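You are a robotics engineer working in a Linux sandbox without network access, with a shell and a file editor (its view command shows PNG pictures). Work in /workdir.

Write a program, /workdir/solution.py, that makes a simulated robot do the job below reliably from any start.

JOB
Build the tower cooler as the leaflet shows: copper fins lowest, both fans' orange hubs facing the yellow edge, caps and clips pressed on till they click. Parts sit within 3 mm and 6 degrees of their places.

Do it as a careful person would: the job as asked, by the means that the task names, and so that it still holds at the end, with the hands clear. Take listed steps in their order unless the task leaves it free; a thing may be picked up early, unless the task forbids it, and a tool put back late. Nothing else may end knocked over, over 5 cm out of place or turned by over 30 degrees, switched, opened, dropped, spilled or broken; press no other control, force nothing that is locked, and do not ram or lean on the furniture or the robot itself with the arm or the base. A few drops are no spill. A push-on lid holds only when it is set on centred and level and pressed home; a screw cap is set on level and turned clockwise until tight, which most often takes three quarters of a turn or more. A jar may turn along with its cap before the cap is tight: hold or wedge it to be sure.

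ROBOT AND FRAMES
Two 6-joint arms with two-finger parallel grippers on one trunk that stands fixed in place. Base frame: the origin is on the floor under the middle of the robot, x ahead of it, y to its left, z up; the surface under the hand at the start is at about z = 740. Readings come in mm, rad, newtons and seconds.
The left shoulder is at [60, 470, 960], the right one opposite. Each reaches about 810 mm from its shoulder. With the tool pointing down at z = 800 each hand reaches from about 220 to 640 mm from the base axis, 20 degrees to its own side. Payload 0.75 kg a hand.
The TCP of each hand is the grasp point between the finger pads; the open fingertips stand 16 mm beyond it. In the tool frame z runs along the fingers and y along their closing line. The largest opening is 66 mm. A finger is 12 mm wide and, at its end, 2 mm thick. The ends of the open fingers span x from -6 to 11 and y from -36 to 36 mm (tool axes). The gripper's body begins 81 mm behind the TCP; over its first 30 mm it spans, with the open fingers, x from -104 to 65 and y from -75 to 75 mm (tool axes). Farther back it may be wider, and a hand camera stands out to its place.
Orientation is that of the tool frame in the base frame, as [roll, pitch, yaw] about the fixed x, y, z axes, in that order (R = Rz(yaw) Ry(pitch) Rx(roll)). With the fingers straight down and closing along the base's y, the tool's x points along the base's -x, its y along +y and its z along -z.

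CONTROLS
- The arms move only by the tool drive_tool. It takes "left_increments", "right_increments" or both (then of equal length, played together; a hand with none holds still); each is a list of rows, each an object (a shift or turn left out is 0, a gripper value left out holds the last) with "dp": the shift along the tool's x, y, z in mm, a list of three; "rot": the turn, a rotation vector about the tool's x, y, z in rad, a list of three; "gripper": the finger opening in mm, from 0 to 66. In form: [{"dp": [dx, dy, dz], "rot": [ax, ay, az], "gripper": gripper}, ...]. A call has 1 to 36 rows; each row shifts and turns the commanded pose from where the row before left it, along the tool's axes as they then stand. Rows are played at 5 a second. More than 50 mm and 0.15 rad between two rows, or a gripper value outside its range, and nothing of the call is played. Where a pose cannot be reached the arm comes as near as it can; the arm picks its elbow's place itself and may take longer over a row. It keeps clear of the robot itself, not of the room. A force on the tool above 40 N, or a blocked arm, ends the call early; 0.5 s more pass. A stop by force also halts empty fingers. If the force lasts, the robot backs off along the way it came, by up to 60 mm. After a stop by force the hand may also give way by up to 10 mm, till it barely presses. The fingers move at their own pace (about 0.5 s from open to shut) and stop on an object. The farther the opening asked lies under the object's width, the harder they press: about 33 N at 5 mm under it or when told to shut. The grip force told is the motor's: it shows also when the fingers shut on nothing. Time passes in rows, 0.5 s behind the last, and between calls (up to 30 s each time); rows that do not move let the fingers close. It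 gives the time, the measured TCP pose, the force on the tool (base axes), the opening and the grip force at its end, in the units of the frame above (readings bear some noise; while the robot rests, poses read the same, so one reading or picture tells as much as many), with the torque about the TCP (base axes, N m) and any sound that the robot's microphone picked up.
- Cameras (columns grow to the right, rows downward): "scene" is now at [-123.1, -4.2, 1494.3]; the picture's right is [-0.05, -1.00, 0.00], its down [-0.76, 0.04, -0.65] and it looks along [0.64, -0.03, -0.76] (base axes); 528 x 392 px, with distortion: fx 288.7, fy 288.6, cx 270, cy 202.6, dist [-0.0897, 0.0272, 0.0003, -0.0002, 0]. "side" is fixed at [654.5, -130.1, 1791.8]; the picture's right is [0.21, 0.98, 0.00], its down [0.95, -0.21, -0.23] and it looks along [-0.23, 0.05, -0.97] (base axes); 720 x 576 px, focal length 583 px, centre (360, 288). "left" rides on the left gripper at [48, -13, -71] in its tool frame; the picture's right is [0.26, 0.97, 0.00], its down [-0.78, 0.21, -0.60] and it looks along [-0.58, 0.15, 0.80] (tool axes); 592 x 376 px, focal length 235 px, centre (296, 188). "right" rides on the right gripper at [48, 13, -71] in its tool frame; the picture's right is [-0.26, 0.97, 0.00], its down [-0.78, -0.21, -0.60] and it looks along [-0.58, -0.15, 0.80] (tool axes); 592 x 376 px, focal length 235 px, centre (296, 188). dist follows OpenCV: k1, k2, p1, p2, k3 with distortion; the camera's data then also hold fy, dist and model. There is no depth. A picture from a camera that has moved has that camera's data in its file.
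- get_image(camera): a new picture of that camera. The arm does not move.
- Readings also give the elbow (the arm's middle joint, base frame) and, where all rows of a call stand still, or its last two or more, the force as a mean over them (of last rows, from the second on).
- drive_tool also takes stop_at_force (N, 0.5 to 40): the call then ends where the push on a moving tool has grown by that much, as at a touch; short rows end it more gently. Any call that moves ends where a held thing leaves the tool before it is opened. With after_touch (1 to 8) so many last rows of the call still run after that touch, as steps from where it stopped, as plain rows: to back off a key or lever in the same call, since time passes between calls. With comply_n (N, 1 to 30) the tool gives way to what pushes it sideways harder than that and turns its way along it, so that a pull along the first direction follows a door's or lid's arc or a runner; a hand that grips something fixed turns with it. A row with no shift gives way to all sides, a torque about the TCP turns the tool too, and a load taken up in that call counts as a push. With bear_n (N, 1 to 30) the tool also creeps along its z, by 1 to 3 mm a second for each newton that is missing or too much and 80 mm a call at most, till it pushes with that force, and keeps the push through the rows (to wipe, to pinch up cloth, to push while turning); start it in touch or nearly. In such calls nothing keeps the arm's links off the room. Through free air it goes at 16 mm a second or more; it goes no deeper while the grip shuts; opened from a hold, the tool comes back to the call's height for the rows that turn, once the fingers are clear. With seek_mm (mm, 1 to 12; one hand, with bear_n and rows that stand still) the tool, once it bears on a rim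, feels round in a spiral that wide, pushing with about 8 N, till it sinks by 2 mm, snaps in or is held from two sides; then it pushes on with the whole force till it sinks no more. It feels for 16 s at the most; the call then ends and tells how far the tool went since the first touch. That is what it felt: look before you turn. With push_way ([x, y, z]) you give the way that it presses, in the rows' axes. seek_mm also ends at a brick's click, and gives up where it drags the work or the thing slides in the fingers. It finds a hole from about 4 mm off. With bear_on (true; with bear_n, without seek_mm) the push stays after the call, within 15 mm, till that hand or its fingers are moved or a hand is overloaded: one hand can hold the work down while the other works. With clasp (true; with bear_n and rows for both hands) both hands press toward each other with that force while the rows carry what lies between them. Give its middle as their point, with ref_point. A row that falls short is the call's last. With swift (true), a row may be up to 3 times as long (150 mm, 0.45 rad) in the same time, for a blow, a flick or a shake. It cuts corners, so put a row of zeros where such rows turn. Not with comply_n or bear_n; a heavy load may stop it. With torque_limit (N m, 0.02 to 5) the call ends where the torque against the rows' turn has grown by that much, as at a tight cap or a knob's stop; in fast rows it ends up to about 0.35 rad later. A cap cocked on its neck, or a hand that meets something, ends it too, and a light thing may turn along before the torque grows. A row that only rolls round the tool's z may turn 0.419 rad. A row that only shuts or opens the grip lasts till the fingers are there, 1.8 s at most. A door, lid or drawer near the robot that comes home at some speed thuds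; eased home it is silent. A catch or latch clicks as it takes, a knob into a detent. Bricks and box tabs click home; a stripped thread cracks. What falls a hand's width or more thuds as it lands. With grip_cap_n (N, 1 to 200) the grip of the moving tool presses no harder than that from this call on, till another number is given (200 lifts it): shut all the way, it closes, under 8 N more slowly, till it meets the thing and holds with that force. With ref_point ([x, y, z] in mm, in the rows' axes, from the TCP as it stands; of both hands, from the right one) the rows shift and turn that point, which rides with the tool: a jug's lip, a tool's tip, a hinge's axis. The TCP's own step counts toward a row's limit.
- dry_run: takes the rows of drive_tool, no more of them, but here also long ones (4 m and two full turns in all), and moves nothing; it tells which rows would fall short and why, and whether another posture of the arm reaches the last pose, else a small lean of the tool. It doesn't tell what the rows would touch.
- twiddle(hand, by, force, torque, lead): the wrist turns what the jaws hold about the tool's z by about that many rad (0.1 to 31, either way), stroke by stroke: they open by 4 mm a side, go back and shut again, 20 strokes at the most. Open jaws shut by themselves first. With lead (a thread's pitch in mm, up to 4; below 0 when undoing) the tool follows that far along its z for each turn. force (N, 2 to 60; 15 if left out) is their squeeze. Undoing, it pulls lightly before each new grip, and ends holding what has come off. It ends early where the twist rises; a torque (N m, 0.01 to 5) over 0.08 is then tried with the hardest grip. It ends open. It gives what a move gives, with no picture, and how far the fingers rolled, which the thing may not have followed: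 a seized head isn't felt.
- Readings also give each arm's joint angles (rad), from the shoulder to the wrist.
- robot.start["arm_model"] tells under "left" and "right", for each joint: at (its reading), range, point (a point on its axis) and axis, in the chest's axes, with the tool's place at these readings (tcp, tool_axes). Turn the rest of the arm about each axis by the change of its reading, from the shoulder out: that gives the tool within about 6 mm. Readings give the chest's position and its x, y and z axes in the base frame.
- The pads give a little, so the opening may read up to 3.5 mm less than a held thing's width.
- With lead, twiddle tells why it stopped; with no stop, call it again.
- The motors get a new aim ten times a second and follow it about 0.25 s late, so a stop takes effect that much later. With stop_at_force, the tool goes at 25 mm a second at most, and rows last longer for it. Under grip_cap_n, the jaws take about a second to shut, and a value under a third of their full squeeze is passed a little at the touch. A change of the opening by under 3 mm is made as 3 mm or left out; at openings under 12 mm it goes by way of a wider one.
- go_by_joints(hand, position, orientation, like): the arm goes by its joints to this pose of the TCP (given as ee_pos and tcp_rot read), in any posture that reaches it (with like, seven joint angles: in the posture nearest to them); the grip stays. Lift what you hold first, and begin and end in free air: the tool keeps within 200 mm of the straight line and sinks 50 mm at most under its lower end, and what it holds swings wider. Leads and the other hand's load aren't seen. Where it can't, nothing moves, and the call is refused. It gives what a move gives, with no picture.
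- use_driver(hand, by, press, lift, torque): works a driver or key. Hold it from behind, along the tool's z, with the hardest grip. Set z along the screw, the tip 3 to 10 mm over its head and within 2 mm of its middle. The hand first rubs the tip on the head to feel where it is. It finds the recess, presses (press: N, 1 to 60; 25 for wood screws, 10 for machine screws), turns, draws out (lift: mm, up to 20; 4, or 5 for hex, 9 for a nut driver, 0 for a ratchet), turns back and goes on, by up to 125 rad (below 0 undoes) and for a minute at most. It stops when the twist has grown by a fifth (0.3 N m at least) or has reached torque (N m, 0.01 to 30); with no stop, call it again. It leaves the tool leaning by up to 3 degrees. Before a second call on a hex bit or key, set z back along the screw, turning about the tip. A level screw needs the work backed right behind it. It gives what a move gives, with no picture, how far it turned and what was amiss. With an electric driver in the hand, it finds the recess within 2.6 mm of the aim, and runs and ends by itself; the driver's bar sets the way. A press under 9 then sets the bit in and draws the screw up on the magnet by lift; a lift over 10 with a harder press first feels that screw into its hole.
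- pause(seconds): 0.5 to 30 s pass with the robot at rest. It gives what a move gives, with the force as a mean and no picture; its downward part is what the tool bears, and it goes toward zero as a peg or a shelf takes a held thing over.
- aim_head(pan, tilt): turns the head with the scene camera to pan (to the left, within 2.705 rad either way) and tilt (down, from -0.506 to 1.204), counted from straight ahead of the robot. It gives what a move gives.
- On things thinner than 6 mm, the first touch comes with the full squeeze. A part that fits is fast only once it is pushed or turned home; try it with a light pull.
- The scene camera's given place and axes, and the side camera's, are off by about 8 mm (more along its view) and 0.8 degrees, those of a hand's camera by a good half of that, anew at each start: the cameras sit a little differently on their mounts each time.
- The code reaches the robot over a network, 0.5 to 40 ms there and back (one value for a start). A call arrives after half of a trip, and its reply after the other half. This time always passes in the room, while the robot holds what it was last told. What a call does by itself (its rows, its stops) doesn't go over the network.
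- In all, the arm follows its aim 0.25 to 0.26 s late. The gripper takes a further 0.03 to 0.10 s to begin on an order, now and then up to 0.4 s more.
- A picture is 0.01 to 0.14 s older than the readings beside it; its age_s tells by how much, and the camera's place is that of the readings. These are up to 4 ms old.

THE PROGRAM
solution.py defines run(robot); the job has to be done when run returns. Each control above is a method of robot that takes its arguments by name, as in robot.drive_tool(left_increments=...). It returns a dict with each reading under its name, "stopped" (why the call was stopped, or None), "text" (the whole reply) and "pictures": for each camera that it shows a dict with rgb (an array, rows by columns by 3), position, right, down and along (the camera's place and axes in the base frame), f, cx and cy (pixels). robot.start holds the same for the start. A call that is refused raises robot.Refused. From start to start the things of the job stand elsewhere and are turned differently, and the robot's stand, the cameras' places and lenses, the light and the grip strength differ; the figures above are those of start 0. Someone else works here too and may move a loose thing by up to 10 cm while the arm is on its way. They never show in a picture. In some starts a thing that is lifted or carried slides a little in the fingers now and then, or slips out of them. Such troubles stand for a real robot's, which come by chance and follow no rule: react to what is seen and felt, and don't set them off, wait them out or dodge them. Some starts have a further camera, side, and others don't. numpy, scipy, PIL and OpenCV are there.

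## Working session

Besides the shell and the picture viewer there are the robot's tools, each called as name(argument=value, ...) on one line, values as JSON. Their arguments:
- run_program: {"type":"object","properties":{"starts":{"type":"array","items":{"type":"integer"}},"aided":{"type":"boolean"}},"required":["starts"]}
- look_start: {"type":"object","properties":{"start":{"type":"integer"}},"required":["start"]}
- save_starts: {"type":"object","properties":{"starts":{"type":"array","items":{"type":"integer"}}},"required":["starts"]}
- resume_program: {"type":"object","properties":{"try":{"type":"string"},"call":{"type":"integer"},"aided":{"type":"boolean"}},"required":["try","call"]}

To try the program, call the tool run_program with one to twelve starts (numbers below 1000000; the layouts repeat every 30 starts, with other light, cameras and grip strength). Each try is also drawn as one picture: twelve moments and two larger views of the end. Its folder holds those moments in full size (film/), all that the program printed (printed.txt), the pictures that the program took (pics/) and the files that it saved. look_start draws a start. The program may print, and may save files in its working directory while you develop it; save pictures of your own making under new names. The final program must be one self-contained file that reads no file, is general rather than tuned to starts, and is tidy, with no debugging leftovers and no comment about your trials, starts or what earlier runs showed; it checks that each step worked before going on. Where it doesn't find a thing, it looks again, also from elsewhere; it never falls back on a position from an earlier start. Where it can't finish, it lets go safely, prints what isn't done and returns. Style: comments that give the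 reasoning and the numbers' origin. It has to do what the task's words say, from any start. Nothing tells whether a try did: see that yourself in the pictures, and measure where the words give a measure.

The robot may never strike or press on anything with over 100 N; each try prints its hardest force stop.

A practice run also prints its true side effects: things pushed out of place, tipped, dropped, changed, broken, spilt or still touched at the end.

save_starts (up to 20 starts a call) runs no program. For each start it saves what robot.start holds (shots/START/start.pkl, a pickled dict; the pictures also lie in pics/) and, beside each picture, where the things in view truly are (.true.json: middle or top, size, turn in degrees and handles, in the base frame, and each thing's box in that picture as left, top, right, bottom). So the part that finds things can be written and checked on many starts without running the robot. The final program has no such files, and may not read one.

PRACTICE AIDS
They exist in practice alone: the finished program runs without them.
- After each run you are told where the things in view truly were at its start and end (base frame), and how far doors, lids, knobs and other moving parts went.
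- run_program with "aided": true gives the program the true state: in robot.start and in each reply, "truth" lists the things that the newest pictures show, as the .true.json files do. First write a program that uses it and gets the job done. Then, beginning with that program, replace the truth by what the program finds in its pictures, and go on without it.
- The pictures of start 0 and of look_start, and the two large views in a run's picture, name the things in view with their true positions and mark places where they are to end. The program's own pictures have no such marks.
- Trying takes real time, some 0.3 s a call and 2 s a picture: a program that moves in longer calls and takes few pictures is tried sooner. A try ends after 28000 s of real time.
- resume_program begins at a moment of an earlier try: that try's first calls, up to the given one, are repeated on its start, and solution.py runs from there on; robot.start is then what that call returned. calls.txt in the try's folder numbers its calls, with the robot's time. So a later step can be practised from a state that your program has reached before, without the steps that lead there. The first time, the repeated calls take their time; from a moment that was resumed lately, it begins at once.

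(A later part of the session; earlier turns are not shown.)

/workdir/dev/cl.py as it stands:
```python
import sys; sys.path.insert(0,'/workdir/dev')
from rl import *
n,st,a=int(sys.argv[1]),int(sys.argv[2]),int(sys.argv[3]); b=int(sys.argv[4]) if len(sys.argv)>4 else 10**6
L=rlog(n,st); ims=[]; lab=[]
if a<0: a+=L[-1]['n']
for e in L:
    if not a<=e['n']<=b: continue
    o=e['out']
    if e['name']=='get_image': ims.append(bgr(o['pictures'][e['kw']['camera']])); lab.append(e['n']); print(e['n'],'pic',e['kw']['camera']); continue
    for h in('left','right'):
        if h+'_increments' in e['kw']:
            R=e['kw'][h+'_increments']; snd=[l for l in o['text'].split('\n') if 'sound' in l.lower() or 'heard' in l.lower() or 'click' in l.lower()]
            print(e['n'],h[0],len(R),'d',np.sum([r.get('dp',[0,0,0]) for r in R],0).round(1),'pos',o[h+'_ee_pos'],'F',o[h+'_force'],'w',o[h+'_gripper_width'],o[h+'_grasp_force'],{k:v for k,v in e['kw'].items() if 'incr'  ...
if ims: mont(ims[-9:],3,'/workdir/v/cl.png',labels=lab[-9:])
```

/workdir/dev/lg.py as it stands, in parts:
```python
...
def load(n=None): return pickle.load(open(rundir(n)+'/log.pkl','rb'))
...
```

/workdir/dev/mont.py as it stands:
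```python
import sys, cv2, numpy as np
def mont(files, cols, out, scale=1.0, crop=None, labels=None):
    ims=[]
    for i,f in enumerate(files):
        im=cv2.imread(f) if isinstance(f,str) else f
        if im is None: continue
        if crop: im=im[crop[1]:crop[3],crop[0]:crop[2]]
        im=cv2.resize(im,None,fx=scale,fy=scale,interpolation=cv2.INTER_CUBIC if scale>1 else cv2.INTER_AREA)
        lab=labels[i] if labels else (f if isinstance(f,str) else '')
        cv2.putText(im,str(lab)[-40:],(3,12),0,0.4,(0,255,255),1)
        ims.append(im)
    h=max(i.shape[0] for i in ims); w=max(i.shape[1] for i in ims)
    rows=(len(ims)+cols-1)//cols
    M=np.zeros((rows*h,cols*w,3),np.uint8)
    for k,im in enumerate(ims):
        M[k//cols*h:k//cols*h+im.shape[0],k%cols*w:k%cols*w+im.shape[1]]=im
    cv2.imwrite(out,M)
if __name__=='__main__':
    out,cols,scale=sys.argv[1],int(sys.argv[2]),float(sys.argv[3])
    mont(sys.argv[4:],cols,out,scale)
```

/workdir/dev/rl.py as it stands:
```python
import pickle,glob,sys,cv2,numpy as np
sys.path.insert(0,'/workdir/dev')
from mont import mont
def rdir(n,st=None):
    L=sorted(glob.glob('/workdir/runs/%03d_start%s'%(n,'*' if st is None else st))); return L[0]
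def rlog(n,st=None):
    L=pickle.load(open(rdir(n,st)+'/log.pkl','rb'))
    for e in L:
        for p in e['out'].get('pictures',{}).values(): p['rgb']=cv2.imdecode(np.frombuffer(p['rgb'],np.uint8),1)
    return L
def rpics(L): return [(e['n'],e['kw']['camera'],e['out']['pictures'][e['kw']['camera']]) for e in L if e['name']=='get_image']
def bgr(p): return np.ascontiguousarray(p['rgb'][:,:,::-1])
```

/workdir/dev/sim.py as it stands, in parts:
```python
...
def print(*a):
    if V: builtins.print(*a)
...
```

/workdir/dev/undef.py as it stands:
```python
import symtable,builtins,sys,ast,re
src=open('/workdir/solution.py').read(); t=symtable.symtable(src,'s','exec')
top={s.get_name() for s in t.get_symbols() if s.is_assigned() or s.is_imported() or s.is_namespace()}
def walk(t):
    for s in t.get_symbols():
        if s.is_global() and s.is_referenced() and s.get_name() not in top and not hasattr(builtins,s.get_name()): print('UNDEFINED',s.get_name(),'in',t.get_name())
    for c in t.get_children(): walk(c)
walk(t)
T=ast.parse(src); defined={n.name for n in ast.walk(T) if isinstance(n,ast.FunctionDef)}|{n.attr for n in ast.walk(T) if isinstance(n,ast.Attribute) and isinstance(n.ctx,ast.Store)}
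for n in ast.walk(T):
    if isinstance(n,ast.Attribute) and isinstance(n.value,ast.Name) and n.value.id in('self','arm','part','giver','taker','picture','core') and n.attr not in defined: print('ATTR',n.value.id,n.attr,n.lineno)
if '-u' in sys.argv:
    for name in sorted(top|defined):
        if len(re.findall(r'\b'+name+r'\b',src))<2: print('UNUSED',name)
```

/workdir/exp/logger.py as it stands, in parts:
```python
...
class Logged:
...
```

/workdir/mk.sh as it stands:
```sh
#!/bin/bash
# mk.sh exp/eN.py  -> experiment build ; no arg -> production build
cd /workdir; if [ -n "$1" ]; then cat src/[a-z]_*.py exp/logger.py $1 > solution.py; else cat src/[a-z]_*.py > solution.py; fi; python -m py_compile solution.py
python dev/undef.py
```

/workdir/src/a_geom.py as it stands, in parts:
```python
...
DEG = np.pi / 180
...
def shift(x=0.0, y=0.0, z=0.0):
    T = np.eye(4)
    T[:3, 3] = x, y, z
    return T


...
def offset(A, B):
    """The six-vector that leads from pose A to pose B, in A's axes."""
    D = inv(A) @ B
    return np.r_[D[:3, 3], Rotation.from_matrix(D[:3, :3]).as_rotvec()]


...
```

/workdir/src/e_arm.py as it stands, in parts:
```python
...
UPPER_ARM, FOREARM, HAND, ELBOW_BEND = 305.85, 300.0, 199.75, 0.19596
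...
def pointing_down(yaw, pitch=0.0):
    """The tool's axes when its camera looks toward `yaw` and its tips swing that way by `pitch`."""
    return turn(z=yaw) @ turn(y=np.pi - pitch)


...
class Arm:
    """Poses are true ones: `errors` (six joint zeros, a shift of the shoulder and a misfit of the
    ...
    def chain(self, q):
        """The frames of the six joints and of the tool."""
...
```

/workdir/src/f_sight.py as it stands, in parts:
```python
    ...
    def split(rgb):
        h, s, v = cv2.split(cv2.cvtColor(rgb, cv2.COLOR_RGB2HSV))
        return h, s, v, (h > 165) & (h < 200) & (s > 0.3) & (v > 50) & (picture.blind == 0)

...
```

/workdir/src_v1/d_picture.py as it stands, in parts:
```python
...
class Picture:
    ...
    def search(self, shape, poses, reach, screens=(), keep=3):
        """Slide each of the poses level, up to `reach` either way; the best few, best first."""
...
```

```bash
cd /workdir && python - <<'E'
import sys; sys.path.insert(0,'dev')
from rl import *
import re,collections
for st in (18,5,16,29):
    L=pickle.load(open(rdir(23,st)+'/log.pkl','rb'))
    for e in L:
        t=e['out']['text']
        for l in t.split('\n'):
            if not re.match(r'(clock|left_|right_|chest|head |heard|truth|\[)',l) and l.strip() and e['name']!='get_image': print(st,e['n'],l[:260])
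E
```

```text
18 5 left joints allow a turn about the tool's z of: [2.793, -3.142]
18 6 right joints allow a turn about the tool's z of: [2.094, -3.84]
18 8 right joints allow a turn about the tool's z of: [2.443, -3.665]
18 10 right joints allow a turn about the tool's z of: [2.443, -3.491]
18 12 right joints allow a turn about the tool's z of: [2.443, -3.491]
18 14 right joints allow a turn about the tool's z of: [2.967, -2.967]
18 16 right joints allow a turn about the tool's z of: [2.967, -2.967]
18 18 right joints allow a turn about the tool's z of: [2.967, -2.967]
18 20 right joints allow a turn about the tool's z of: [2.793, -3.142]
18 22 right joints allow a turn about the tool's z of: [4.189, -1.745]
18 24 right joints allow a turn about the tool's z of: [3.491, -2.443]
18 26 right joints allow a turn about the tool's z of: [1.571, -4.363]
18 28 right joints allow a turn about the tool's z of: [3.142, -2.793]
18 29 left joints allow a turn about the tool's z of: [3.665, -2.269]
18 31 left joints allow a turn about the tool's z of: [3.491, -2.443]
18 33 left joints allow a turn about the tool's z of: [3.316, -2.618]
18 35 left joints allow a turn about the tool's z of: [3.665, -2.443]
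18 37 left joints allow a turn about the tool's z of: [2.094, -4.014]
18 39 left joints allow a turn about the tool's z of: [4.538, -1.396]
18 41 left joints allow a turn about the tool's z of: [4.014, -1.92]
18 43 left joints allow a turn about the tool's z of: [4.014, -2.094]
18 45 left joints allow a turn about the tool's z of: [4.014, -2.094]
18 46 left joints allow a turn about the tool's z of: [4.014, -2.094]
18 47 left joints allow a turn about the tool's z of: [4.014, -2.094]
18 48 left joints allow a turn about the tool's z of: [4.014, -2.094]
18 49 left joints allow a turn about the tool's z of: [4.014, -2.094]
18 50 left joints allow a turn about the tool's z of: [4.014, -2.094]
18 51 left joints allow a turn about the tool's z of: [4.014, -2.094]
18 52 left joints allow a turn about the tool's z of: [4.014, -2.094]
18 53 left joints allow a turn about the tool's z of: [4.014, -2.094]
18 54 left joints allow a turn about the tool's z of: [4.014, -2.094]
18 55 left joints allow a turn about the tool's z of: [4.014, -2.094]
18 57 left joints allow a turn about the tool's z of: [2.793, -3.316]
18 58 right joints allow a turn about the tool's z of: [1.745, -4.189]
18 60 right joints allow a turn about the tool's z of: [1.92, -4.189]
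18 62 right joints allow a turn about the tool's z of: [1.92, -4.189]
18 63 right joints allow a turn about the tool's z of: [3.316, -2.618]
18 64 left joints allow a turn about the tool's z of: [2.967, -2.967]
18 66 left joints allow a turn about the tool's z of: [3.491, -2.443]
18 68 left joints allow a turn about the tool's z of: [4.189, -1.745]
18 70 left joints allow a turn about the tool's z of: [2.793, -3.316]
18 71 right joints allow a turn about the tool's z of: [0.524, -5.411]
18 73 right joints allow a turn about the tool's z of: [0.524, -5.411]
18 75 right joints allow a turn about the tool's z of: [0.524, -5.411]
18 76 right joints allow a turn about the tool's z of: [0.524, -5.411]
18 76 stops so far: 1, the hardest at 40 N
18 76 stopped in row 11 (right hand): the force on the tool passed its limit at 40 N (the readings are from after the stop); the commanded pose is now the measured one
18 77 right joints allow a turn about the tool's z of: [0.524, -5.411]
18 77 stops so far: 1, the hardest at 40 N
18 78 right joints allow a turn about the tool's z of: [3.84, -2.094]
18 78 stops so far: 1, the hardest at 40 N
18 80 right joints allow a turn about the tool's z of: [3.84, -2.269]
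18 80 stops so far: 1, the hardest at 40 N
18 82 right joints allow a turn about the tool's z of: [3.84, -2.269]
18 82 stops so far: 1, the hardest at 40 N
18 83 right joints allow a turn about the tool's z of: [3.84, -2.094]
18 83 stops so far: 1, the hardest at 40 N
18 84 right joints allow a turn about the tool's z of: [3.84, -2.094]
18 84 stops so far: 1, the hardest at 40 N
18 85 right joints allow a turn about the tool's z of: [3.84, -2.094]
18 85 stops so far: 1, the hardest at 40 N
18 86 right joints allow a turn about the tool's z of: [3.84, -2.094]
18 86 stops so far: 1, the hardest at 40 N
18 87 right joints allow a turn about the tool's z of: [4.014, -1.92]
18 87 stops so far: 1, the hardest at 40 N
18 87 stopped in row 8 (right hand): the held thing left the tool; the commanded pose is now the measured one
18 88 right joints allow a turn about the tool's z of: [4.014, -1.92]
18 88 stops so far: 1, the hardest at 40 N
18 89 right joints allow a turn about the tool's z of: [4.014, -1.92]
18 89 stops so far: 1, the hardest at 40 N
18 90 right joints allow a turn about the tool's z of: [3.84, -2.094]
18 90 stops so far: 1, the hardest at 40 N
18 92 right joints allow a turn about the tool's z of: [4.014, -2.094]
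18 92 stops so far: 1, the hardest at 40 N
18 94 right joints allow a turn about the tool's z of: [3.84, -2.094]
18 94 stops so far: 1, the hardest at 40 N
18 96 right joints allow a turn about the tool's z of: [3.84, -2.094]
18 96 stops so far: 1, the hardest at 40 N
18 97 right joints allow a turn about the tool's z of: [3.84, -2.094]
18 97 stops so far: 1, the hardest at 40 N
18 98 right joints allow a turn about the tool's z of: [3.84, -2.094]
18 98 stops so far: 1, the hardest at 40 N
18 99 right joints allow a turn about the tool's z of: [3.84, -2.094]
18 99 stops so far: 1, the hardest at 40 N
18 100 right joints allow a turn about the tool's z of: [3.84, -2.094]
18 100 stops so far: 1, the hardest at 40 N
18 102 right joints allow a turn about the tool's z of: [2.793, -3.142]
18 102 stops so far: 1, the hardest at 40 N
18 104 right joints allow a turn about the tool's z of: [2.793, -3.142]
18 104 stops so far: 1, the hardest at 40 N
18 105 right joints allow a turn about the tool's z of: [2.793, -3.142]
18 105 stops so far: 1, the hardest at 40 N
18 106 right joints allow a turn about the tool's z of: [2.793, -3.142]
18 106 stops so far: 1, the hardest at 40 N
18 107 right joints allow a turn about the tool's z of: [2.793, -3.142]
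18 107 stops so far: 1, the hardest at 40 N
18 109 right joints allow a turn about the tool's z of: [3.491, -2.618]
18 109 stops so far: 1, the hardest at 40 N
18 111 right joints allow a turn about the tool's z of: [3.316, -2.618]
18 111 stops so far: 1, the hardest at 40 N
18 113 right joints allow a turn about the tool's z of: [3.316, -2.618]
18 113 stops so far: 1, the hardest at 40 N
18 114 right joints allow a turn about the tool's z of: [3.491, -2.618]
18 114 stops so far: 1, the hardest at 40 N
18 115 right joints allow a turn about the tool's z of: [3.491, -2.618]
18 115 stops so far: 1, the hardest at 40 N
18 116 right joints allow a turn about the tool's z of: [3.491, -2.618]
18 116 stops so far: 1, the hardest at 40 N
18 117 right joints allow a turn about the tool's z of: [3.491, -2.618]
18 117 stops so far: 1, the hardest at 40 N
18 118 right joints allow a turn about the tool's z of: [3.665, -2.443]
18 118 stops so far: 1, the hardest at 40 N
18 118 stopped in row 8 (right hand): the held thing left the tool; the commanded pose is now the measured one
18 119 right joints allow a turn about the tool's z of: [3.491, -2.443]
18 119 stops so far: 1, the hardest at 40 N
18 120 right joints allow a turn about the tool's z of: [3.491, -2.443]
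18 120 stops so far: 1, the hardest at 40 N
18 121 right joints allow a turn about the tool's z of: [3.491, -2.618]
18 121 stops so far: 1, the hardest at 40 N
18 123 right joints allow a turn about the tool's z of: [3.316, -2.793]
18 123 stops so far: 1, the hardest at 40 N
18 124 left joints allow a turn about the tool's z of: [3.316, -2.618]
18 124 stops so far: 1, the hardest at 40 N
18 126 left joints allow a turn about the tool's z of: [3.316, -2.618]
18 126 stops so far: 1, the hardest at 40 N
18 128 left joints allow a turn about the tool's z of: [3.316, -2.618]
18 128 stops so far: 1, the hardest at 40 N
18 129 left joints allow a turn about the tool's z of: [3.316, -2.618]
18 129 stops so far: 1, the hardest at 40 N
18 130 left joints allow a turn about the tool's z of: [3.316, -2.618]
18 130 stops so far: 1, the hardest at 40 N
18 131 left joints allow a turn about the tool's z of: [3.316, -2.618]
18 131 stops so far: 1, the hardest at 40 N
18 132 left joints allow a turn about the tool's z of: [3.316, -2.618]
18 132 stops so far: 1, the hardest at 40 N
18 133 left joints allow a turn about the tool's z of: [3.316, -2.618]
18 133 stops so far: 1, the hardest at 40 N
18 134 left joints allow a turn about the tool's z of: [3.316, -2.618]
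18 134 stops so far: 1, the hardest at 40 N
18 135 left joints allow a turn about the tool's z of: [3.316, -2.618]
18 135 stops so far: 1, the hardest at 40 N
18 136 left joints allow a turn about the tool's z of: [3.316, -2.618]
18 136 stops so far: 1, the hardest at 40 N
18 137 left joints allow a turn about the tool's z of: [3.316, -2.618]
18 137 stops so far: 1, the hardest at 40 N
18 139 left joints allow a turn about the tool's z of: [2.793, -3.316]
18 139 stops so far: 1, the hardest at 40 N
18 140 right joints allow a turn about the tool's z of: [1.396, -4.538]
18 140 stops so far: 1, the hardest at 40 N
18 142 right joints allow a turn about the tool's z of: [1.396, -4.538]
18 142 stops so far: 1, the hardest at 40 N
18 144 right joints allow a turn about the tool's z of: [1.396, -4.538]
18 144 stops so far: 1, the hardest at 40 N
18 145 right joints allow a turn about the tool's z of: [1.396, -4.538]
18 145 stops so far: 1, the hardest at 40 N
18 146 right joints allow a turn about the tool's z of: [1.396, -4.538]
18 146 stops so far: 1, the hardest at 40 N
18 147 right joints allow a turn about the tool's z of: [1.396, -4.538]
18 147 stops so far: 1, the hardest at 40 N
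18 148 right joints allow a turn about the tool's z of: [1.396, -4.538]
18 148 stops so far: 1, the hardest at 40 N
18 149 right joints allow a turn about the tool's z of: [1.396, -4.538]
18 149 stops so far: 1, the hardest at 40 N
18 150 right joints allow a turn about the tool's z of: [1.396, -4.538]
18 150 stops so far: 1, the hardest at 40 N
18 151 right joints allow a turn about the tool's z of: [1.396, -4.538]
18 151 stops so far: 1, the hardest at 40 N
18 152 right joints allow a turn about the tool's z of: [1.396, -4.538]
18 152 stops so far: 1, the hardest at 40 N
18 153 right joints allow a turn about the tool's z of: [1.396, -4.538]
18 153 stops so far: 1, the hardest at 40 N
18 154 right joints allow a turn about the tool's z of: [1.396, -4.538]
18 154 stops so far: 1, the hardest at 40 N
18 156 right joints allow a turn about the tool's z of: [2.793, -3.316]
18 156 stops so far: 1, the hardest at 40 N
18 158 right joints allow a turn about the tool's z of: [2.793, -3.316]
18 158 stops so far: 1, the hardest at 40 N
18 160 right joints allow a turn about the tool's z of: [2.793, -3.316]
18 160 stops so far: 1, the hardest at 40 N
18 161 right joints allow a turn about the tool's z of: [2.793, -3.316]
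18 161 stops so far: 1, the hardest at 40 N
18 162 right joints allow a turn about the tool's z of: [2.793, -3.316]
18 162 stops so far: 1, the hardest at 40 N
18 163 right joints allow a turn about the tool's z of: [2.793, -3.316]
18 163 stops so far: 1, the hardest at 40 N
18 164 right joints allow a turn about the tool's z of: [2.793, -3.316]
18 164 stops so far: 1, the hardest at 40 N
18 166 right joints allow a turn about the tool's z of: [1.396, -4.538]
18 166 stops so far: 1, the hardest at 40 N
18 168 right joints allow a turn about the tool's z of: [1.396, -4.538]
18 168 stops so far: 1, the hardest at 40 N
18 169 right joints allow a turn about the tool's z of: [1.396, -4.538]
18 169 stops so far: 1, the hardest at 40 N
18 170 right joints allow a turn about the tool's z of: [1.396, -4.538]
18 170 stops so far: 1, the hardest at 40 N
18 171 right joints allow a turn about the tool's z of: [1.396, -4.538]
18 171 stops so far: 1, the hardest at 40 N
18 172 right joints allow a turn about the tool's z of: [1.396, -4.538]
18 172 stops so far: 1, the hardest at 40 N
18 173 right joints allow a turn about the tool's z of: [1.396, -4.538]
18 173 stops so far: 1, the hardest at 40 N
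18 174 right joints allow a turn about the tool's z of: [1.396, -4.538]
18 174 stops so far: 1, the hardest at 40 N
18 175 right joints allow a turn about the tool's z of: [1.396, -4.538]
18 175 stops so far: 1, the hardest at 40 N
18 176 right joints allow a turn about the tool's z of: [1.396, -4.538]
18 176 stops so far: 1, the hardest at 40 N
18 177 right joints allow a turn about the tool's z of: [1.396, -4.538]
18 177 stops so far: 1, the hardest at 40 N
18 178 right joints allow a turn about the tool's z of: [1.396, -4.538]
18 178 stops so far: 1, the hardest at 40 N
18 180 right joints allow a turn about the tool's z of: [3.316, -2.618]
18 180 stops so far: 1, the hardest at 40 N
18 181 left joints allow a turn about the tool's z of: [1.571, -4.363]
18 181 stops so far: 1, the hardest at 40 N
18 183 left joints allow a turn about the tool's z of: [1.745, -4.363]
18 183 stops so far: 1, the hardest at 40 N
18 185 left joints allow a turn about the tool's z of: [1.745, -4.363]
18 185 stops so far: 1, the hardest at 40 N
18 186 left joints allow a turn about the tool's z of: [1.745, -4.363]
18 186 stops so far: 1, the hardest at 40 N
18 187 left joints allow a turn about the tool's z of: [1.745, -4.363]
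18 187 stops so far: 1, the hardest at 40 N
18 188 left joints allow a turn about the tool's z of: [1.745, -4.363]
18 188 stops so far: 1, the hardest at 40 N
18 189 left joints allow a turn about the tool's z of: [1.745, -4.363]
18 189 stops so far: 1, the hardest at 40 N
18 191 left joints allow a turn about the tool's z of: [3.316, -2.618]
18 191 stops so far: 1, the hardest at 40 N
18 193 left joints allow a turn about the tool's z of: [3.316, -2.618]
18 193 stops so far: 1, the hardest at 40 N
18 194 left joints allow a turn about the tool's z of: [3.316, -2.618]
18 194 stops so far: 1, the hardest at 40 N
18 195 left joints allow a turn about the tool's z of: [3.316, -2.618]
18 195 stops so far: 1, the hardest at 40 N
18 196 left joints allow a turn about the tool's z of: [3.316, -2.618]
18 196 stops so far: 1, the hardest at 40 N
18 197 left joints allow a turn about the tool's z of: [3.316, -2.618]
18 197 stops so far: 1, the hardest at 40 N
18 198 left joints allow a turn about the tool's z of: [3.316, -2.618]
18 198 stops so far: 1, the hardest at 40 N
18 199 left joints allow a turn about the tool's z of: [3.316, -2.618]
18 199 stops so far: 1, the hardest at 40 N
18 200 left joints allow a turn about the tool's z of: [3.316, -2.618]
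18 200 stops so far: 1, the hardest at 40 N
18 201 left joints allow a turn about the tool's z of: [3.316, -2.618]
18 201 stops so far: 1, the hardest at 40 N
18 203 left joints allow a turn about the tool's z of: [1.396, -4.538]
< truncated lines 249-3695 >
...535 right joints allow a turn about the tool's z of: [1.047, -5.061]
29 535 stops so far: 4
29 536 right joints allow a turn about the tool's z of: [1.047, -5.061]
29 536 stops so far: 4
29 537 right joints allow a turn about the tool's z of: [1.047, -5.061]
29 537 stops so far: 4
29 538 right joints allow a turn about the tool's z of: [1.047, -5.061]
29 538 stops so far: 4
29 539 right joints allow a turn about the tool's z of: [1.047, -5.061]
29 539 stops so far: 4
29 541 right joints allow a turn about the tool's z of: [2.967, -3.142]
29 541 stops so far: 4
29 542 right joints allow a turn about the tool's z of: [2.967, -3.142]
29 542 stops so far: 4
29 544 right joints allow a turn about the tool's z of: [2.967, -3.142]
29 544 stops so far: 4
29 545 right joints allow a turn about the tool's z of: [2.967, -3.142]
29 545 stops so far: 4
29 546 right joints allow a turn about the tool's z of: [2.967, -3.142]
29 546 stops so far: 4
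29 547 right joints allow a turn about the tool's z of: [2.967, -3.142]
29 547 stops so far: 4
29 548 right joints allow a turn about the tool's z of: [2.967, -3.142]
29 548 stops so far: 4
29 549 right joints allow a turn about the tool's z of: [2.967, -3.142]
29 549 stops so far: 4
29 550 right joints allow a turn about the tool's z of: [2.967, -3.142]
29 550 stops so far: 4
29 551 right joints allow a turn about the tool's z of: [2.967, -3.142]
29 551 stops so far: 4
29 552 right joints allow a turn about the tool's z of: [2.967, -3.142]
29 552 stops so far: 4
29 553 right joints allow a turn about the tool's z of: [2.967, -3.142]
29 553 stops so far: 4
29 554 right joints allow a turn about the tool's z of: [2.967, -3.142]
29 554 stops so far: 4
29 555 right joints allow a turn about the tool's z of: [2.967, -3.142]
29 555 stops so far: 4
29 556 right joints allow a turn about the tool's z of: [2.967, -3.142]
29 556 stops so far: 4
29 557 right joints allow a turn about the tool's z of: [2.967, -3.142]
29 557 stops so far: 4
29 558 right joints allow a turn about the tool's z of: [2.967, -3.142]
29 558 stops so far: 4
29 559 right joints allow a turn about the tool's z of: [2.967, -3.142]
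29 559 stops so far: 4
29 560 right joints allow a turn about the tool's z of: [2.967, -3.142]
29 560 stops so far: 4
29 561 right joints allow a turn about the tool's z of: [2.967, -3.142]
29 561 stops so far: 4
29 562 right joints allow a turn about the tool's z of: [2.967, -3.142]
29 562 stops so far: 4
29 563 right joints allow a turn about the tool's z of: [2.967, -3.142]
29 563 stops so far: 4
29 564 right joints allow a turn about the tool's z of: [2.967, -3.142]
29 564 stops so far: 4
29 565 right joints allow a turn about the tool's z of: [2.967, -3.142]
29 565 stops so far: 4
29 566 right joints allow a turn about the tool's z of: [2.967, -3.142]
29 566 stops so far: 4
29 567 right joints allow a turn about the tool's z of: [2.967, -3.142]
29 567 stops so far: 4
29 569 right joints allow a turn about the tool's z of: [0.698, -5.236]
29 569 stops so far: 4
29 571 right joints allow a turn about the tool's z of: [0.698, -5.236]
29 571 stops so far: 4
29 573 right joints allow a turn about the tool's z of: [0.698, -5.236]
29 573 stops so far: 4
29 574 right joints allow a turn about the tool's z of: [0.698, -5.236]
29 574 stops so far: 4
29 575 right joints allow a turn about the tool's z of: [0.698, -5.236]
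29 575 stops so far: 4
29 576 right joints allow a turn about the tool's z of: [0.698, -5.236]
29 576 stops so far: 4
29 577 right joints allow a turn about the tool's z of: [0.698, -5.236]
29 577 stops so far: 4
29 579 right joints allow a turn about the tool's z of: [3.142, -2.793]
29 579 stops so far: 4
29 580 right joints allow a turn about the tool's z of: [3.142, -2.793]
29 580 stops so far: 4
29 582 right joints allow a turn about the tool's z of: [2.967, -2.967]
29 582 stops so far: 4
29 583 right joints allow a turn about the tool's z of: [2.967, -2.967]
29 583 stops so far: 4
29 584 right joints allow a turn about the tool's z of: [3.142, -2.967]
29 584 stops so far: 4
29 585 right joints allow a turn about the tool's z of: [3.142, -2.967]
29 585 stops so far: 4
29 586 right joints allow a turn about the tool's z of: [2.967, -2.967]
29 586 stops so far: 4
29 587 right joints allow a turn about the tool's z of: [2.967, -2.967]
29 587 stops so far: 4
29 588 right joints allow a turn about the tool's z of: [2.967, -2.967]
29 588 stops so far: 4
29 589 right joints allow a turn about the tool's z of: [2.967, -2.967]
29 589 stops so far: 4
29 590 right joints allow a turn about the tool's z of: [2.967, -2.967]
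29 590 stops so far: 4
29 591 right joints allow a turn about the tool's z of: [2.967, -2.967]
29 591 stops so far: 4
29 592 right joints allow a turn about the tool's z of: [2.967, -2.967]
29 592 stops so far: 4
29 593 right joints allow a turn about the tool's z of: [2.967, -2.967]
29 593 stops so far: 4
29 594 right joints allow a turn about the tool's z of: [2.967, -2.967]
29 594 stops so far: 4
29 595 right joints allow a turn about the tool's z of: [2.967, -2.967]
29 595 stops so far: 4
29 596 right joints allow a turn about the tool's z of: [2.967, -2.967]
29 596 stops so far: 4
29 597 right joints allow a turn about the tool's z of: [2.967, -2.967]
29 597 stops so far: 4
29 598 right joints allow a turn about the tool's z of: [2.967, -2.967]
29 598 stops so far: 4
29 599 right joints allow a turn about the tool's z of: [2.967, -2.967]
29 599 stops so far: 4
29 600 right joints allow a turn about the tool's z of: [2.967, -2.967]
29 600 stops so far: 4
29 601 right joints allow a turn about the tool's z of: [2.967, -2.967]
29 601 stops so far: 4
29 602 right joints allow a turn about the tool's z of: [2.967, -2.967]
29 602 stops so far: 4
29 603 right joints allow a turn about the tool's z of: [2.967, -2.967]
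29 603 stops so far: 4
29 604 right joints allow a turn about the tool's z of: [2.967, -2.967]
29 604 stops so far: 4
29 605 right joints allow a turn about the tool's z of: [2.967, -2.967]
29 605 stops so far: 4
29 607 right joints allow a turn about the tool's z of: [3.84, -2.269]
29 607 stops so far: 4
29 609 right joints allow a turn about the tool's z of: [3.665, -2.269]
29 609 stops so far: 4
29 611 right joints allow a turn about the tool's z of: [3.84, -2.269]
29 611 stops so far: 4
29 612 right joints allow a turn about the tool's z of: [3.84, -2.269]
29 612 stops so far: 4
29 613 right joints allow a turn about the tool's z of: [3.84, -2.269]
29 613 stops so far: 4
29 614 right joints allow a turn about the tool's z of: [3.84, -2.269]
29 614 stops so far: 4
29 615 right joints allow a turn about the tool's z of: [3.665, -2.269]
29 615 stops so far: 4
29 617 right joints allow a turn about the tool's z of: [4.538, -1.571]
29 617 stops so far: 4
29 619 left joints allow a turn about the tool's z of: [2.793, -3.142]
29 619 stops so far: 4
29 620 left joints allow a turn about the tool's z of: [2.793, -3.142]
29 620 stops so far: 4
29 622 left joints allow a turn about the tool's z of: [2.793, -3.142]
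29 622 stops so far: 4
29 624 left joints allow a turn about the tool's z of: [2.793, -3.142]
29 624 stops so far: 4
29 625 left joints allow a turn about the tool's z of: [2.793, -3.142]
29 625 stops so far: 4
29 626 left joints allow a turn about the tool's z of: [2.793, -3.142]
29 626 stops so far: 4
29 627 left joints allow a turn about the tool's z of: [2.793, -3.142]
29 627 stops so far: 4
29 628 right joints allow a turn about the tool's z of: [4.538, -1.571]
29 628 stops so far: 4
29 629 right joints allow a turn about the tool's z of: [4.363, -1.571]
29 629 stops so far: 4
29 630 right joints allow a turn about the tool's z of: [3.142, -2.793]
29 630 stops so far: 4
29 632 left joints allow a turn about the tool's z of: [3.491, -2.443]
29 632 stops so far: 4
29 634 left joints allow a turn about the tool's z of: [3.316, -2.618]
29 634 stops so far: 4
29 635 left joints allow a turn about the tool's z of: [3.316, -2.618]
29 635 stops so far: 4
29 636 left joints allow a turn about the tool's z of: [3.316, -2.618]
29 636 stops so far: 4
29 637 left joints allow a turn about the tool's z of: [3.316, -2.618]
29 637 stops so far: 4
29 638 left joints allow a turn about the tool's z of: [3.316, -2.618]
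29 638 stops so far: 4
29 639 left joints allow a turn about the tool's z of: [3.316, -2.618]
29 639 stops so far: 4
29 640 left joints allow a turn about the tool's z of: [3.316, -2.618]
29 640 stops so far: 4
29 641 left joints allow a turn about the tool's z of: [3.316, -2.618]
29 641 stops so far: 4
29 642 left joints allow a turn about the tool's z of: [3.316, -2.618]
29 642 stops so far: 4
29 643 left joints allow a turn about the tool's z of: [3.491, -2.443]
29 643 stops so far: 4
29 645 left joints allow a turn about the tool's z of: [3.316, -2.618]
29 645 stops so far: 4
29 646 left joints allow a turn about the tool's z of: [3.316, -2.618]
29 646 stops so far: 4
29 647 left joints allow a turn about the tool's z of: [3.316, -2.618]
29 647 stops so far: 4
29 648 left joints allow a turn about the tool's z of: [3.316, -2.618]
29 648 stops so far: 4
29 649 left joints allow a turn about the tool's z of: [3.316, -2.618]
29 649 stops so far: 4
29 650 left joints allow a turn about the tool's z of: [3.316, -2.618]
29 650 stops so far: 4
29 651 left joints allow a turn about the tool's z of: [3.316, -2.618]
29 651 stops so far: 4
29 652 left joints allow a turn about the tool's z of: [3.316, -2.618]
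29 652 stops so far: 4
29 653 left joints allow a turn about the tool's z of: [3.316, -2.618]
29 653 stops so far: 4
29 654 left joints allow a turn about the tool's z of: [3.316, -2.618]
29 654 stops so far: 4
29 655 left joints allow a turn about the tool's z of: [3.316, -2.618]
29 655 stops so far: 4
29 656 left joints allow a turn about the tool's z of: [3.316, -2.618]
29 656 stops so far: 4
29 657 left joints allow a turn about the tool's z of: [3.316, -2.618]
29 657 stops so far: 4
29 659 left joints allow a turn about the tool's z of: [2.793, -3.316]
29 659 stops so far: 4
29 660 right joints allow a turn about the tool's z of: [1.396, -4.538]
29 660 stops so far: 4
29 662 right joints allow a turn about the tool's z of: [1.571, -4.538]
29 662 stops so far: 4
29 664 right joints allow a turn about the tool's z of: [1.396, -4.538]
29 664 stops so far: 4
29 665 right joints allow a turn about the tool's z of: [1.396, -4.538]
29 665 stops so far: 4
29 666 right joints allow a turn about the tool's z of: [1.396, -4.538]
29 666 stops so far: 4
29 667 right joints allow a turn about the tool's z of: [1.396, -4.538]
29 667 stops so far: 4
29 668 right joints allow a turn about the tool's z of: [1.396, -4.538]
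29 668 stops so far: 4
29 670 right joints allow a turn about the tool's z of: [3.142, -2.793]
29 670 stops so far: 4
29 672 left joints allow a turn about the tool's z of: [1.396, -4.538]
29 672 stops so far: 4
29 673 left joints allow a turn about the tool's z of: [1.396, -4.538]
29 673 stops so far: 4
29 675 left joints allow a turn about the tool's z of: [1.571, -4.538]
29 675 stops so far: 4
29 677 left joints allow a turn about the tool's z of: [1.571, -4.538]
29 677 stops so far: 4
29 678 left joints allow a turn about the tool's z of: [1.571, -4.538]
29 678 stops so far: 4
29 679 left joints allow a turn about the tool's z of: [1.571, -4.538]
29 679 stops so far: 4
29 680 left joints allow a turn about the tool's z of: [1.571, -4.538]
29 680 stops so far: 4
29 681 right joints allow a turn about the tool's z of: [3.142, -2.793]
29 681 stops so far: 4
29 682 right joints allow a turn about the tool's z of: [3.142, -2.967]
29 682 stops so far: 4
29 683 right joints allow a turn about the tool's z of: [3.316, -2.793]
29 683 stops so far: 4
29 685 left joints allow a turn about the tool's z of: [3.491, -2.443]
29 685 stops so far: 4
29 687 left joints allow a turn about the tool's z of: [3.491, -2.443]
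29 687 stops so far: 4
29 688 left joints allow a turn about the tool's z of: [3.491, -2.443]
29 688 stops so far: 4
29 689 left joints allow a turn about the tool's z of: [3.491, -2.443]
29 689 stops so far: 4
29 690 left joints allow a turn about the tool's z of: [3.491, -2.443]
29 690 stops so far: 4
29 691 left joints allow a turn about the tool's z of: [3.491, -2.443]
29 691 stops so far: 4
29 692 left joints allow a turn about the tool's z of: [3.491, -2.443]
29 692 stops so far: 4
29 693 left joints allow a turn about the tool's z of: [3.491, -2.443]
29 693 stops so far: 4
29 694 left joints allow a turn about the tool's z of: [3.491, -2.443]
29 694 stops so far: 4
29 695 left joints allow a turn about the tool's z of: [3.491, -2.443]
29 695 stops so far: 4
29 696 left joints allow a turn about the tool's z of: [3.491, -2.443]
29 696 stops so far: 4
29 697 left joints allow a turn about the tool's z of: [3.491, -2.443]
29 697 stops so far: 4
29 698 left joints allow a turn about the tool's z of: [3.491, -2.443]
29 698 stops so far: 4
29 699 left joints allow a turn about the tool's z of: [3.491, -2.443]
29 699 stops so far: 4
29 700 left joints allow a turn about the tool's z of: [3.491, -2.443]
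29 700 stops so far: 4
29 701 left joints allow a turn about the tool's z of: [3.491, -2.443]
29 701 stops so far: 4
29 703 left joints allow a turn about the tool's z of: [3.491, -2.443]
29 703 stops so far: 4
29 704 left joints allow a turn about the tool's z of: [3.491, -2.443]
29 704 stops so far: 4
29 705 left joints allow a turn about the tool's z of: [3.491, -2.443]
29 705 stops so far: 4
29 706 left joints allow a turn about the tool's z of: [3.491, -2.443]
29 706 stops so far: 4
29 707 left joints allow a turn about the tool's z of: [3.491, -2.443]
29 707 stops so far: 4
29 708 left joints allow a turn about the tool's z of: [3.491, -2.443]
29 708 stops so far: 4
29 709 left joints allow a turn about the tool's z of: [3.491, -2.443]
29 709 stops so far: 4
29 710 left joints allow a turn about the tool's z of: [3.491, -2.443]
29 710 stops so far: 4
29 711 left joints allow a turn about the tool's z of: [3.491, -2.443]
29 711 stops so far: 4
29 712 left joints allow a turn about the tool's z of: [3.491, -2.443]
29 712 stops so far: 4
29 713 left joints allow a turn about the tool's z of: [3.491, -2.443]
29 713 stops so far: 4
29 714 left joints allow a turn about the tool's z of: [3.491, -2.443]
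29 714 stops so far: 4
29 715 left joints allow a turn about the tool's z of: [3.491, -2.443]
29 715 stops so far: 4
29 716 left joints allow a turn about the tool's z of: [2.793, -3.142]
29 716 stops so far: 4
29 717 right joints allow a turn about the tool's z of: [2.967, -3.142]
29 717 stops so far: 4
29 719 right joints allow a turn about the tool's z of: [1.047, -4.887]
29 719 stops so far: 4
29 721 right joints allow a turn about the tool's z of: [3.316, -2.793]
29 721 stops so far: 4
```

```bash
cd /workdir && cat > dev/txt.py <<'E'
import sys; sys.path.insert(0,'/workdir/dev')
from rl import *
import re
n=int(sys.argv[1])
for d in sorted(glob.glob('/workdir/runs/%03d_start*'%n)):
    try: L=pickle.load(open(d+'/log.pkl','rb'))
    except Exception: continue
    for e in L:
        for l in e['out']['text'].split('\n'):
            if not re.match(r'(clock|left_|right_|chest|head |heard: snap|truth|\[|stops so|(left|right) joints allow)',l) and l.strip() and e['name']!='get_image': print(d.split('start')[1],e['n'],l[:200])
E
python dev/txt.py 23 | head -30
```

```text
16 52 stopped in row 6 (left hand): the held thing left the tool; the commanded pose is now the measured one
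18 76 stopped in row 11 (right hand): the force on the tool passed its limit at 40 N (the readings are from after the stop); the commanded pose is now the measured one
18 87 stopped in row 8 (right hand): the held thing left the tool; the commanded pose is now the measured one
18 118 stopped in row 8 (right hand): the held thing left the tool; the commanded pose is now the measured one
18 462 left hand out of reach, approached as far as the arm can: row 22 (row 22: the arm would meet the robot's body; short by 15.0 mm and 0.017 rad)
18 464 left hand out of reach, approached as far as the arm can: row 4 (row 4: the arm would meet the robot's body; short by 6.0 mm and 0.0 rad)
18 465 left hand out of reach, approached as far as the arm can: row 11 (row 11: the arm would meet the robot's body; short by 4.0 mm and 0.0 rad)
18 820 stopped in row 7 (right hand): the held thing left the tool; the commanded pose is now the measured one
29 83 stopped in row 9 (left hand): the arm was blocked; the commanded pose is now the measured one
29 85 stopped in row 5 (left hand): the arm was blocked; the commanded pose is now the measured one
29 87 stopped in row 5 (left hand): the arm was blocked; the commanded pose is now the measured one
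29 89 stopped in row 5 (left hand): the arm was blocked; the commanded pose is now the measured one
29 91 stopped in row 1 (left hand): the held thing left the tool; the commanded pose is now the measured one
5 92 stopped in row 8 (right hand): the held thing left the tool; the commanded pose is now the measured one
```

```bash
cd /workdir
cat > exp/e14.py <<'E'
def run(robot):
    r = Logged(robot); out = []
    for side in ('left', 'right'):
        a = Arm(r, side); s = 1 if side == 'left' else -1
        for y in (-180, -120, -60, 0, 60, 120, 200, 300, 400) if s > 0 else (-60, 120):
            for z, pitch, yaw in ((970, 0, 0), (970, 0, 1.57), (970, 0, -1.57), (930, 40, -0.3), (930, 40, -1.0), (890, 52, -0.5), (1100, 0, 0), (1100, 0, -1.2), (1060, 40, -0.5), (940, -30, -0.5)):
                R = pointing_down(yaw * s, pitch * DEG); T = a.chain(a.aim)[-1]; rows = []; xs = [300] + list(np.arange(260, 80, -6))
                for x in xs:
                    G = shift(x, y * s, z) @ R @ shift(z=HAND); d = offset(T, G); T = G
                    rows.append({'dp': d[:3].tolist(), 'rot': d[3:].tolist()})
                try: t = r.dry_run(**{side + '_increments': rows})['text']
                except Exception as e: t = 'EXC ' + str(e)
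                out.append((side, y, z, pitch, yaw, xs, t))
    pickle.dump(out, open('dry.pkl', 'wb')); print(out[23][-1][:300])
E
./mk.sh exp/e14.py
```

```text
(no output)
```

run_program(starts=[0], aided=true)

```text
start 0: the program ran to its end; ended at 6 s after 114 calls; force stops 0; side effects: none; picture: runs/024_start0/film.png
truly, at the start (base frame, mm): cooler core middle [403.0, -77.0, 796.0], turned -84.0 degrees; fan cradle middle [518.0, -254.0, 751.0], turned -66.0 degrees; copper fin pack middle [432.0, 110.0, 759.0], turned -79.0 degrees; copper fin pack middle [485.0, 231.0, 759.0], turned -79.0 degrees; aluminium fin pack middle [338.0, 202.0, 759.0], turned -79.0 degrees; aluminium fin pack middle [506.0, 125.0, 759.0], turned -79.0 degrees; aluminium fin pack middle [359.0, 96.0, 759.0], turned -79.0 degrees; aluminium fin pack middle [411.0, 216.0, 759.0], turned -79.0 degrees; top cover middle [566.0, -87.0, 744.0], turned 158.0 degrees; cooler fan middle [311.0, -354.0, 780.0], turned -81.0 degrees; cooler fan middle [697.0, -383.0, 780.0], turned -149.0 degrees; pipe cap middle [460.0, -477.0, 754.0], turned -30.0 degrees; pipe cap middle [699.0, -233.0, 746.0], turned 47.0 degrees; pipe cap middle [387.0, -494.0, 746.0], turned -125.0 degrees; pipe cap middle [360.0, -434.0, 746.0], turned -169.0 degrees; fan clip middle [461.0, -392.0, 754.0], turned 172.0 degrees
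truly, at the end (base frame, mm): cooler core middle [403.0, -77.0, 796.0], turned -84.0 degrees; fan cradle middle [518.0, -254.0, 751.0], turned -66.0 degrees; copper fin pack middle [432.0, 110.0, 759.0], turned -79.0 degrees; copper fin pack middle [485.0, 231.0, 759.0], turned -79.0 degrees; aluminium fin pack middle [338.0, 202.0, 759.0], turned -79.0 degrees; aluminium fin pack middle [506.0, 125.0, 759.0], turned -79.0 degrees; aluminium fin pack middle [359.0, 96.0, 759.0], turned -79.0 degrees; aluminium fin pack middle [411.0, 216.0, 759.0], turned -79.0 degrees; top cover middle [566.0, -87.0, 744.0], turned 158.0 degrees; cooler fan middle [311.0, -354.0, 780.0], turned -81.0 degrees; cooler fan middle [697.0, -383.0, 780.0], turned -149.0 degrees; pipe cap middle [460.0, -477.0, 754.0], turned -30.0 degrees; pipe cap middle [699.0, -233.0, 746.0], turned 47.0 degrees; pipe cap middle [387.0, -494.0, 746.0], turned -125.0 degrees; pipe cap middle [360.0, -434.0, 746.0], turned -169.0 degrees; fan clip middle [461.0, -392.0, 754.0], turned 172.0 degrees
114 left hand would fall short: row 20, 21, 22, 23, 24, 25, 26, 27, 28, 29, 30, 31 (row 20: th
```

```bash
cd /workdir && python - <<'E' | head -30
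import pickle,re,collections
D=pickle.load(open('runs/024_start0/dry.pkl','rb'))
print(D[23][-1][:500])
rows=collections.OrderedDict()
for side,y,z,p,yaw,xs,t in D:
    m=re.search(r'\(row (\d+): ([^;)]*)',t)
    v='  -  ' if not m else '%4d%s'%(xs[int(m.group(1))-1],'b' if 'body' in m.group(2) else '?')
    rows.setdefault((side[0],y),[]).append(v)
print('        ',[(z,p,yaw) for _,_,z,p,yaw,_,_ in D[:10]])
for k,v in rows.items(): print('%-12s'%str(k),' '.join(v))
print(collections.Counter(re.search(r'\(row (\d+): ([^;)]*)',d[-1]).group(2) for d in D if re.search(r'\(row (\d+): ([^;)]*)',d[-1])))
E
```

```text
left hand would fall short: row 20, 21, 22, 23, 24, 25, 26, 27, 28, 29, 30, 31 (row 20: the arm would meet the robot's body; short by 5.0 mm and 0.0 rad; no clear posture reaches the last pose from here)
         [(970, 0, 0), (970, 0, 1.57), (970, 0, -1.57), (930, 40, -0.3), (930, 40, -1.0), (890, 52, -0.5), (1100, 0, 0), (1100, 0, -1.2), (1060, 40, -0.5), (940, -30, -0.5)]
('l', -180)   300?  300?  300?  300?  300?  300?  300?  300?  300?  300?
('l', -120)   300?  300?  300?  300?  300?  300?  300?  300?  300?  300?
('l', -60)    200b  230b  230b  152b  200b  300?   -     -     -    260b
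('l', 0)      200b  230b  230b  152b  200b  170b   -     -     -    260b
('l', 60)     200b  230b  230b  152b  200b  170b   -     -     -    260b
('l', 120)    200b  230b  230b  152b  300?  164b   -     -     -    260b
('l', 200)    200b  230b  230b  152b  300?  164b   -     -     -    260b
('l', 300)    200b  230b  230b  152b  300?  218?   -     -     -    260b
('l', 400)    200b  236b  230b  300?  200?  300?  170b  176b   -    260b
('r', -60)    200b  230b  230b  152b  200b  300?  300?  300?  300?  260b
('r', 120)    200b  230b  230b  152b  300?  164b   -     -     -    260b
Counter({"the arm would meet the robot's body": 55, 'joint 2 at its end (1 is at the shoulder': 13, 'the arm is stretched': 9, "the arm can't take that pose from this posture": 6, 'the arm would meet the other arm': 3, 'joint 6 at its end (1 is at the shoulder': 2})
```

```bash
cd /workdir && awk '$1>=596 && $1<=790' runs/023_start18/debug.txt | grep -v "load\|vantage" | cut -c1-110 | head -64
```

```text
 597    measure core 0.77 554 [-0.06  0.22 -0.26 -0.06 -0.02  0.02] [0.   0.07 0.58]
 597    over_seat fan 0.91 303 0 [ 0.01  0.71  1.2   0.43  0.99 -0.08]
 597   STEP 13 fan
 599    measure fan 0.99 310 [ 1.    1.23  0.08  0.14  0.04 -0.07] [1.   0.65]
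 601    measure fan 0.84 242 [ 0.36 -0.39  0.05 -0.09 -0.03 -0.05] [0.91 0.64]
 605    pick fan right pitch 29 skew 0 miss [-0.07 -0.44 -0.1 ] width 24.0 25 28.5
 611    put miss [ 0.76 -0.01 -1.36]
 614    measure fan 0.99 93 [-0.18 -0.23 -2.11  0.05 -0.09 -0.36] [0.91 0.61]
 617    measure fan 0.89 146 [-1.45  0.7   1.4  -0.11  0.1   0.28] [0.82 0.72]
 619    measure fan 0.71 146 [-0.25 -0.25 -0.08 -0.29  0.07  0.13] [1.   0.67]
 623    pick fan left pitch 0 skew 0 miss [-0.35 -0.05 -0.83] width 24.2 25 27.6
 625    LOAD fan 0.66 122 [ 4.71 -0.77  0.49 -0.55 -0.13 -0.13]
 627    measure core 0.66 650 [-0.21  0.46  1.51 -0.29  0.44 -0.07] [0.   0.07 0.67]
 633    hover h 3 miss [-0.09 -0.13  1.53]
 634    sinks to 55.7: 56.7 [ 1.1   0.61 -0.13  0.11  0.13] True
 639    sinks to 5.0: 11.3 [-2.65  0.54  0.24 -0.99 -0.2 ] True
 643    sinks to 5.0: 11.0 [-0.8   1.65 -0.01 -0.54  0.  ] True
 647    sinks to 5.0: 10.9 [-1.3  -0.53  0.11 -0.63  0.13] True
 651    sinks to 5.0: 14.8 [-1.09  0.33  0.34 -0.8  -0.02] True
 655    sinks to 5.0: 11.1 [-0.75  0.3   0.11 -0.54 -0.08] True
 658    measure core 0.68 646 [-0.04  0.04 -0.11  0.03  0.09 -0.02] [0.   0.07 0.58]
 662    hover h 6 miss [0.41 0.01 7.35]
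 663    sinks to 55.7: 56.4 [-0.45  0.02 -0.04  0.03 -0.05] True
 668    sinks to 5.0: 10.2 [-2.88  0.36  0.03 -0.79 -0.34] True
 672    sinks to 5.0: 9.8 [-1.49  0.96 -0.28 -0.11 -0.11] True
 676    sinks to 5.0: 15.5 [-1.67 -1.42  0.25 -0.77 -0.08] True
 680    sinks to 5.0: 15.5 [-1.95  0.2   0.02 -0.72 -0.01] True
 684    sinks to 5.0: 15.5 [-1.95  0.31  0.25 -0.71 -0.06] True
 687    measure core 0.67 655 [ 0.22  0.15 -0.34 -0.02 -0.1  -0.16] [0.   0.07 0.67]
 694    hover h 2 miss [ 2.04 -0.44  1.9 ]
 695    sinks to 55.7: 55.0 [-0.12  0.28 -0.06 -0.04 -0.03] True
 700    sinks to 5.0: 15.4 [-0.73  0.02  0.34 -0.6  -0.03] True
 704    sinks to 5.0: 9.6 [-0.65  1.08 -0.02 -0.16 -0.03] True
 708    sinks to 5.0: 9.2 [ 0.37 -1.37  0.32 -0.02  0.1 ] True
 709    sinks to -3.0: 7.4 [-2.77 -0.77  0.53 -0.93 -0.01] True
 713    sinks to 5.0: 7.3 [-0.29  0.37  0.09 -0.09  0.13] True
 714    sinks to -3.0: 4.5 [-3.74  0.46  0.47 -1.1  -0.02] True
 718    sinks to 5.0: 6.5 [-0.06  0.3   0.1  -0.04  0.13] True
 719    sinks to -3.0: 5.1 [-1.81  0.11  0.35 -0.6   0.06] True
 720 Once more, as the fan does not go into its pocket.
 723    LOAD fan 0.71 213 [10.08 -0.25 -2.36 -0.11 -4.05  0.11]
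 725    put miss [-0.29 -1.17  2.82]
 728    measure fan 0.67 319 [-7.51  1.   -0.12  0.05 -0.    0.28] [0.73 0.51]
 730    measure fan 0.77 319 [-12.96  -0.28   0.68  -0.13   0.1   -0.01] [0.82 0.64]
 732    measure fan 0.68 129 [-2.44  0.64 -1.22  0.07 -0.17 -0.29] [0.91 0.56]
 736    pick fan left pitch 8 skew 0 miss [ 0.67  0.4  -0.13] width 24.0 25 27.8
 740    measure core 0.75 287 [-1.38  0.19 -0.09  0.16  0.21  0.41] [0.   0.79 0.75]
 747    hover h 2 miss [0.12 1.09 2.66]
 748    sinks to 55.7: 56.7 [-7.88  0.88  0.06 -0.13 -0.26] True
 753    sinks to 5.0: 10.0 [-4.87  0.41  0.26 -0.8  -0.26] True
 757    sinks to 5.0: 9.7 [-2.17  1.69  0.01 -0.42 -0.33] True
 761    sinks to 5.0: 9.2 [-1.8  -0.7   0.06 -0.52 -0.03] True
 762    sinks to -3.0: 7.5 [-4.76 -0.54  0.58 -1.29 -0.14] True
 766    sinks to 5.0: 7.2 [-1.15  0.37  0.18 -0.34  0.07] True
 767    sinks to -3.0: 5.5 [-3.45  0.54  0.3  -1.01 -0.  ] True
 771    sinks to 5.0: 6.7 [-1.39  0.42  0.06 -0.35 -0.01] True
 772    sinks to -3.0: 5.6 [-3.58  0.35  0.25 -1.09 -0.08] True
 775    measure core 0.54 266 [-0.14 -0.22  0.57 -0.04 -0.14  0.19] [0.   0.07 0.75]
 782    hover h 2 miss [-0.47  1.87  0.75]
 783    sinks to 55.7: 55.6 [-7.56  0.86 -0.16  0.2  -0.25] True
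 788    sinks to 5.0: 6.5 [-1.43 -0.04 -0.06 -0.02 -0.08] True
 789    sinks to -3.0: 2.9 [-3.18  0.28  0.24 -0.69 -0.13] True
```

```bash
cd /workdir && python dev/cl.py 23 18 614 740 | grep pic | tr '\n' ' '; python - <<'E'
import sys; sys.path.insert(0,'dev')
from rl import *
L=rlog(23,18); ns=(617,619,625,627,723,728,730,732,738)
mont([bgr(p) for n,c,p in rpics(L) if n in ns],3,'v/cl.png',labels=[n for n,c,p in rpics(L) if n in ns])
for e in L:
    if e['n'] in ns: print(e['n'],[(t['centre'],t['yaw'],t['tilt']) for t in e['out'].get('truth',[]) if t['name']=='cooler fan'])
E
```

```text
614 pic right 617 pic left 619 pic left 625 pic left 627 pic left 658 pic left 687 pic left 723 pic left 728 pic left 730 pic left 732 pic left 738 pic left 740 pic left 617 [([285.0, 98.0, 780.0], -101.0, 0), ([332.0, -54.0, 817.0], -34.0, 0)]
619 [([285.0, 98.0, 780.0], -101.0, 0), ([332.0, -54.0, 817.0], -34.0, 0)]
625 [([283.0, 99.0, 803.0], -101.0, 0), ([332.0, -54.0, 817.0], -34.0, 0)]
627 [([372.0, 61.0, 902.0], -34.0, 1), ([332.0, -54.0, 817.0], -34.0, 0)]
723 [([297.0, 147.0, 804.0], -61.0, 12), ([331.0, -54.0, 817.0], -34.0, 0)]
728 [([287.0, 164.0, 780.0], -61.0, 0), ([331.0, -54.0, 817.0], -34.0, 0)]
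730 [([287.0, 164.0, 780.0], -61.0, 0), ([331.0, -54.0, 817.0], -34.0, 0)]
732 [([287.0, 164.0, 780.0], -61.0, 0), ([331.0, -54.0, 817.0], -34.0, 0)]
738 [([287.0, 166.0, 804.0], -61.0, 0), ([331.0, -54.0, 817.0], -34.0, 0)]
```

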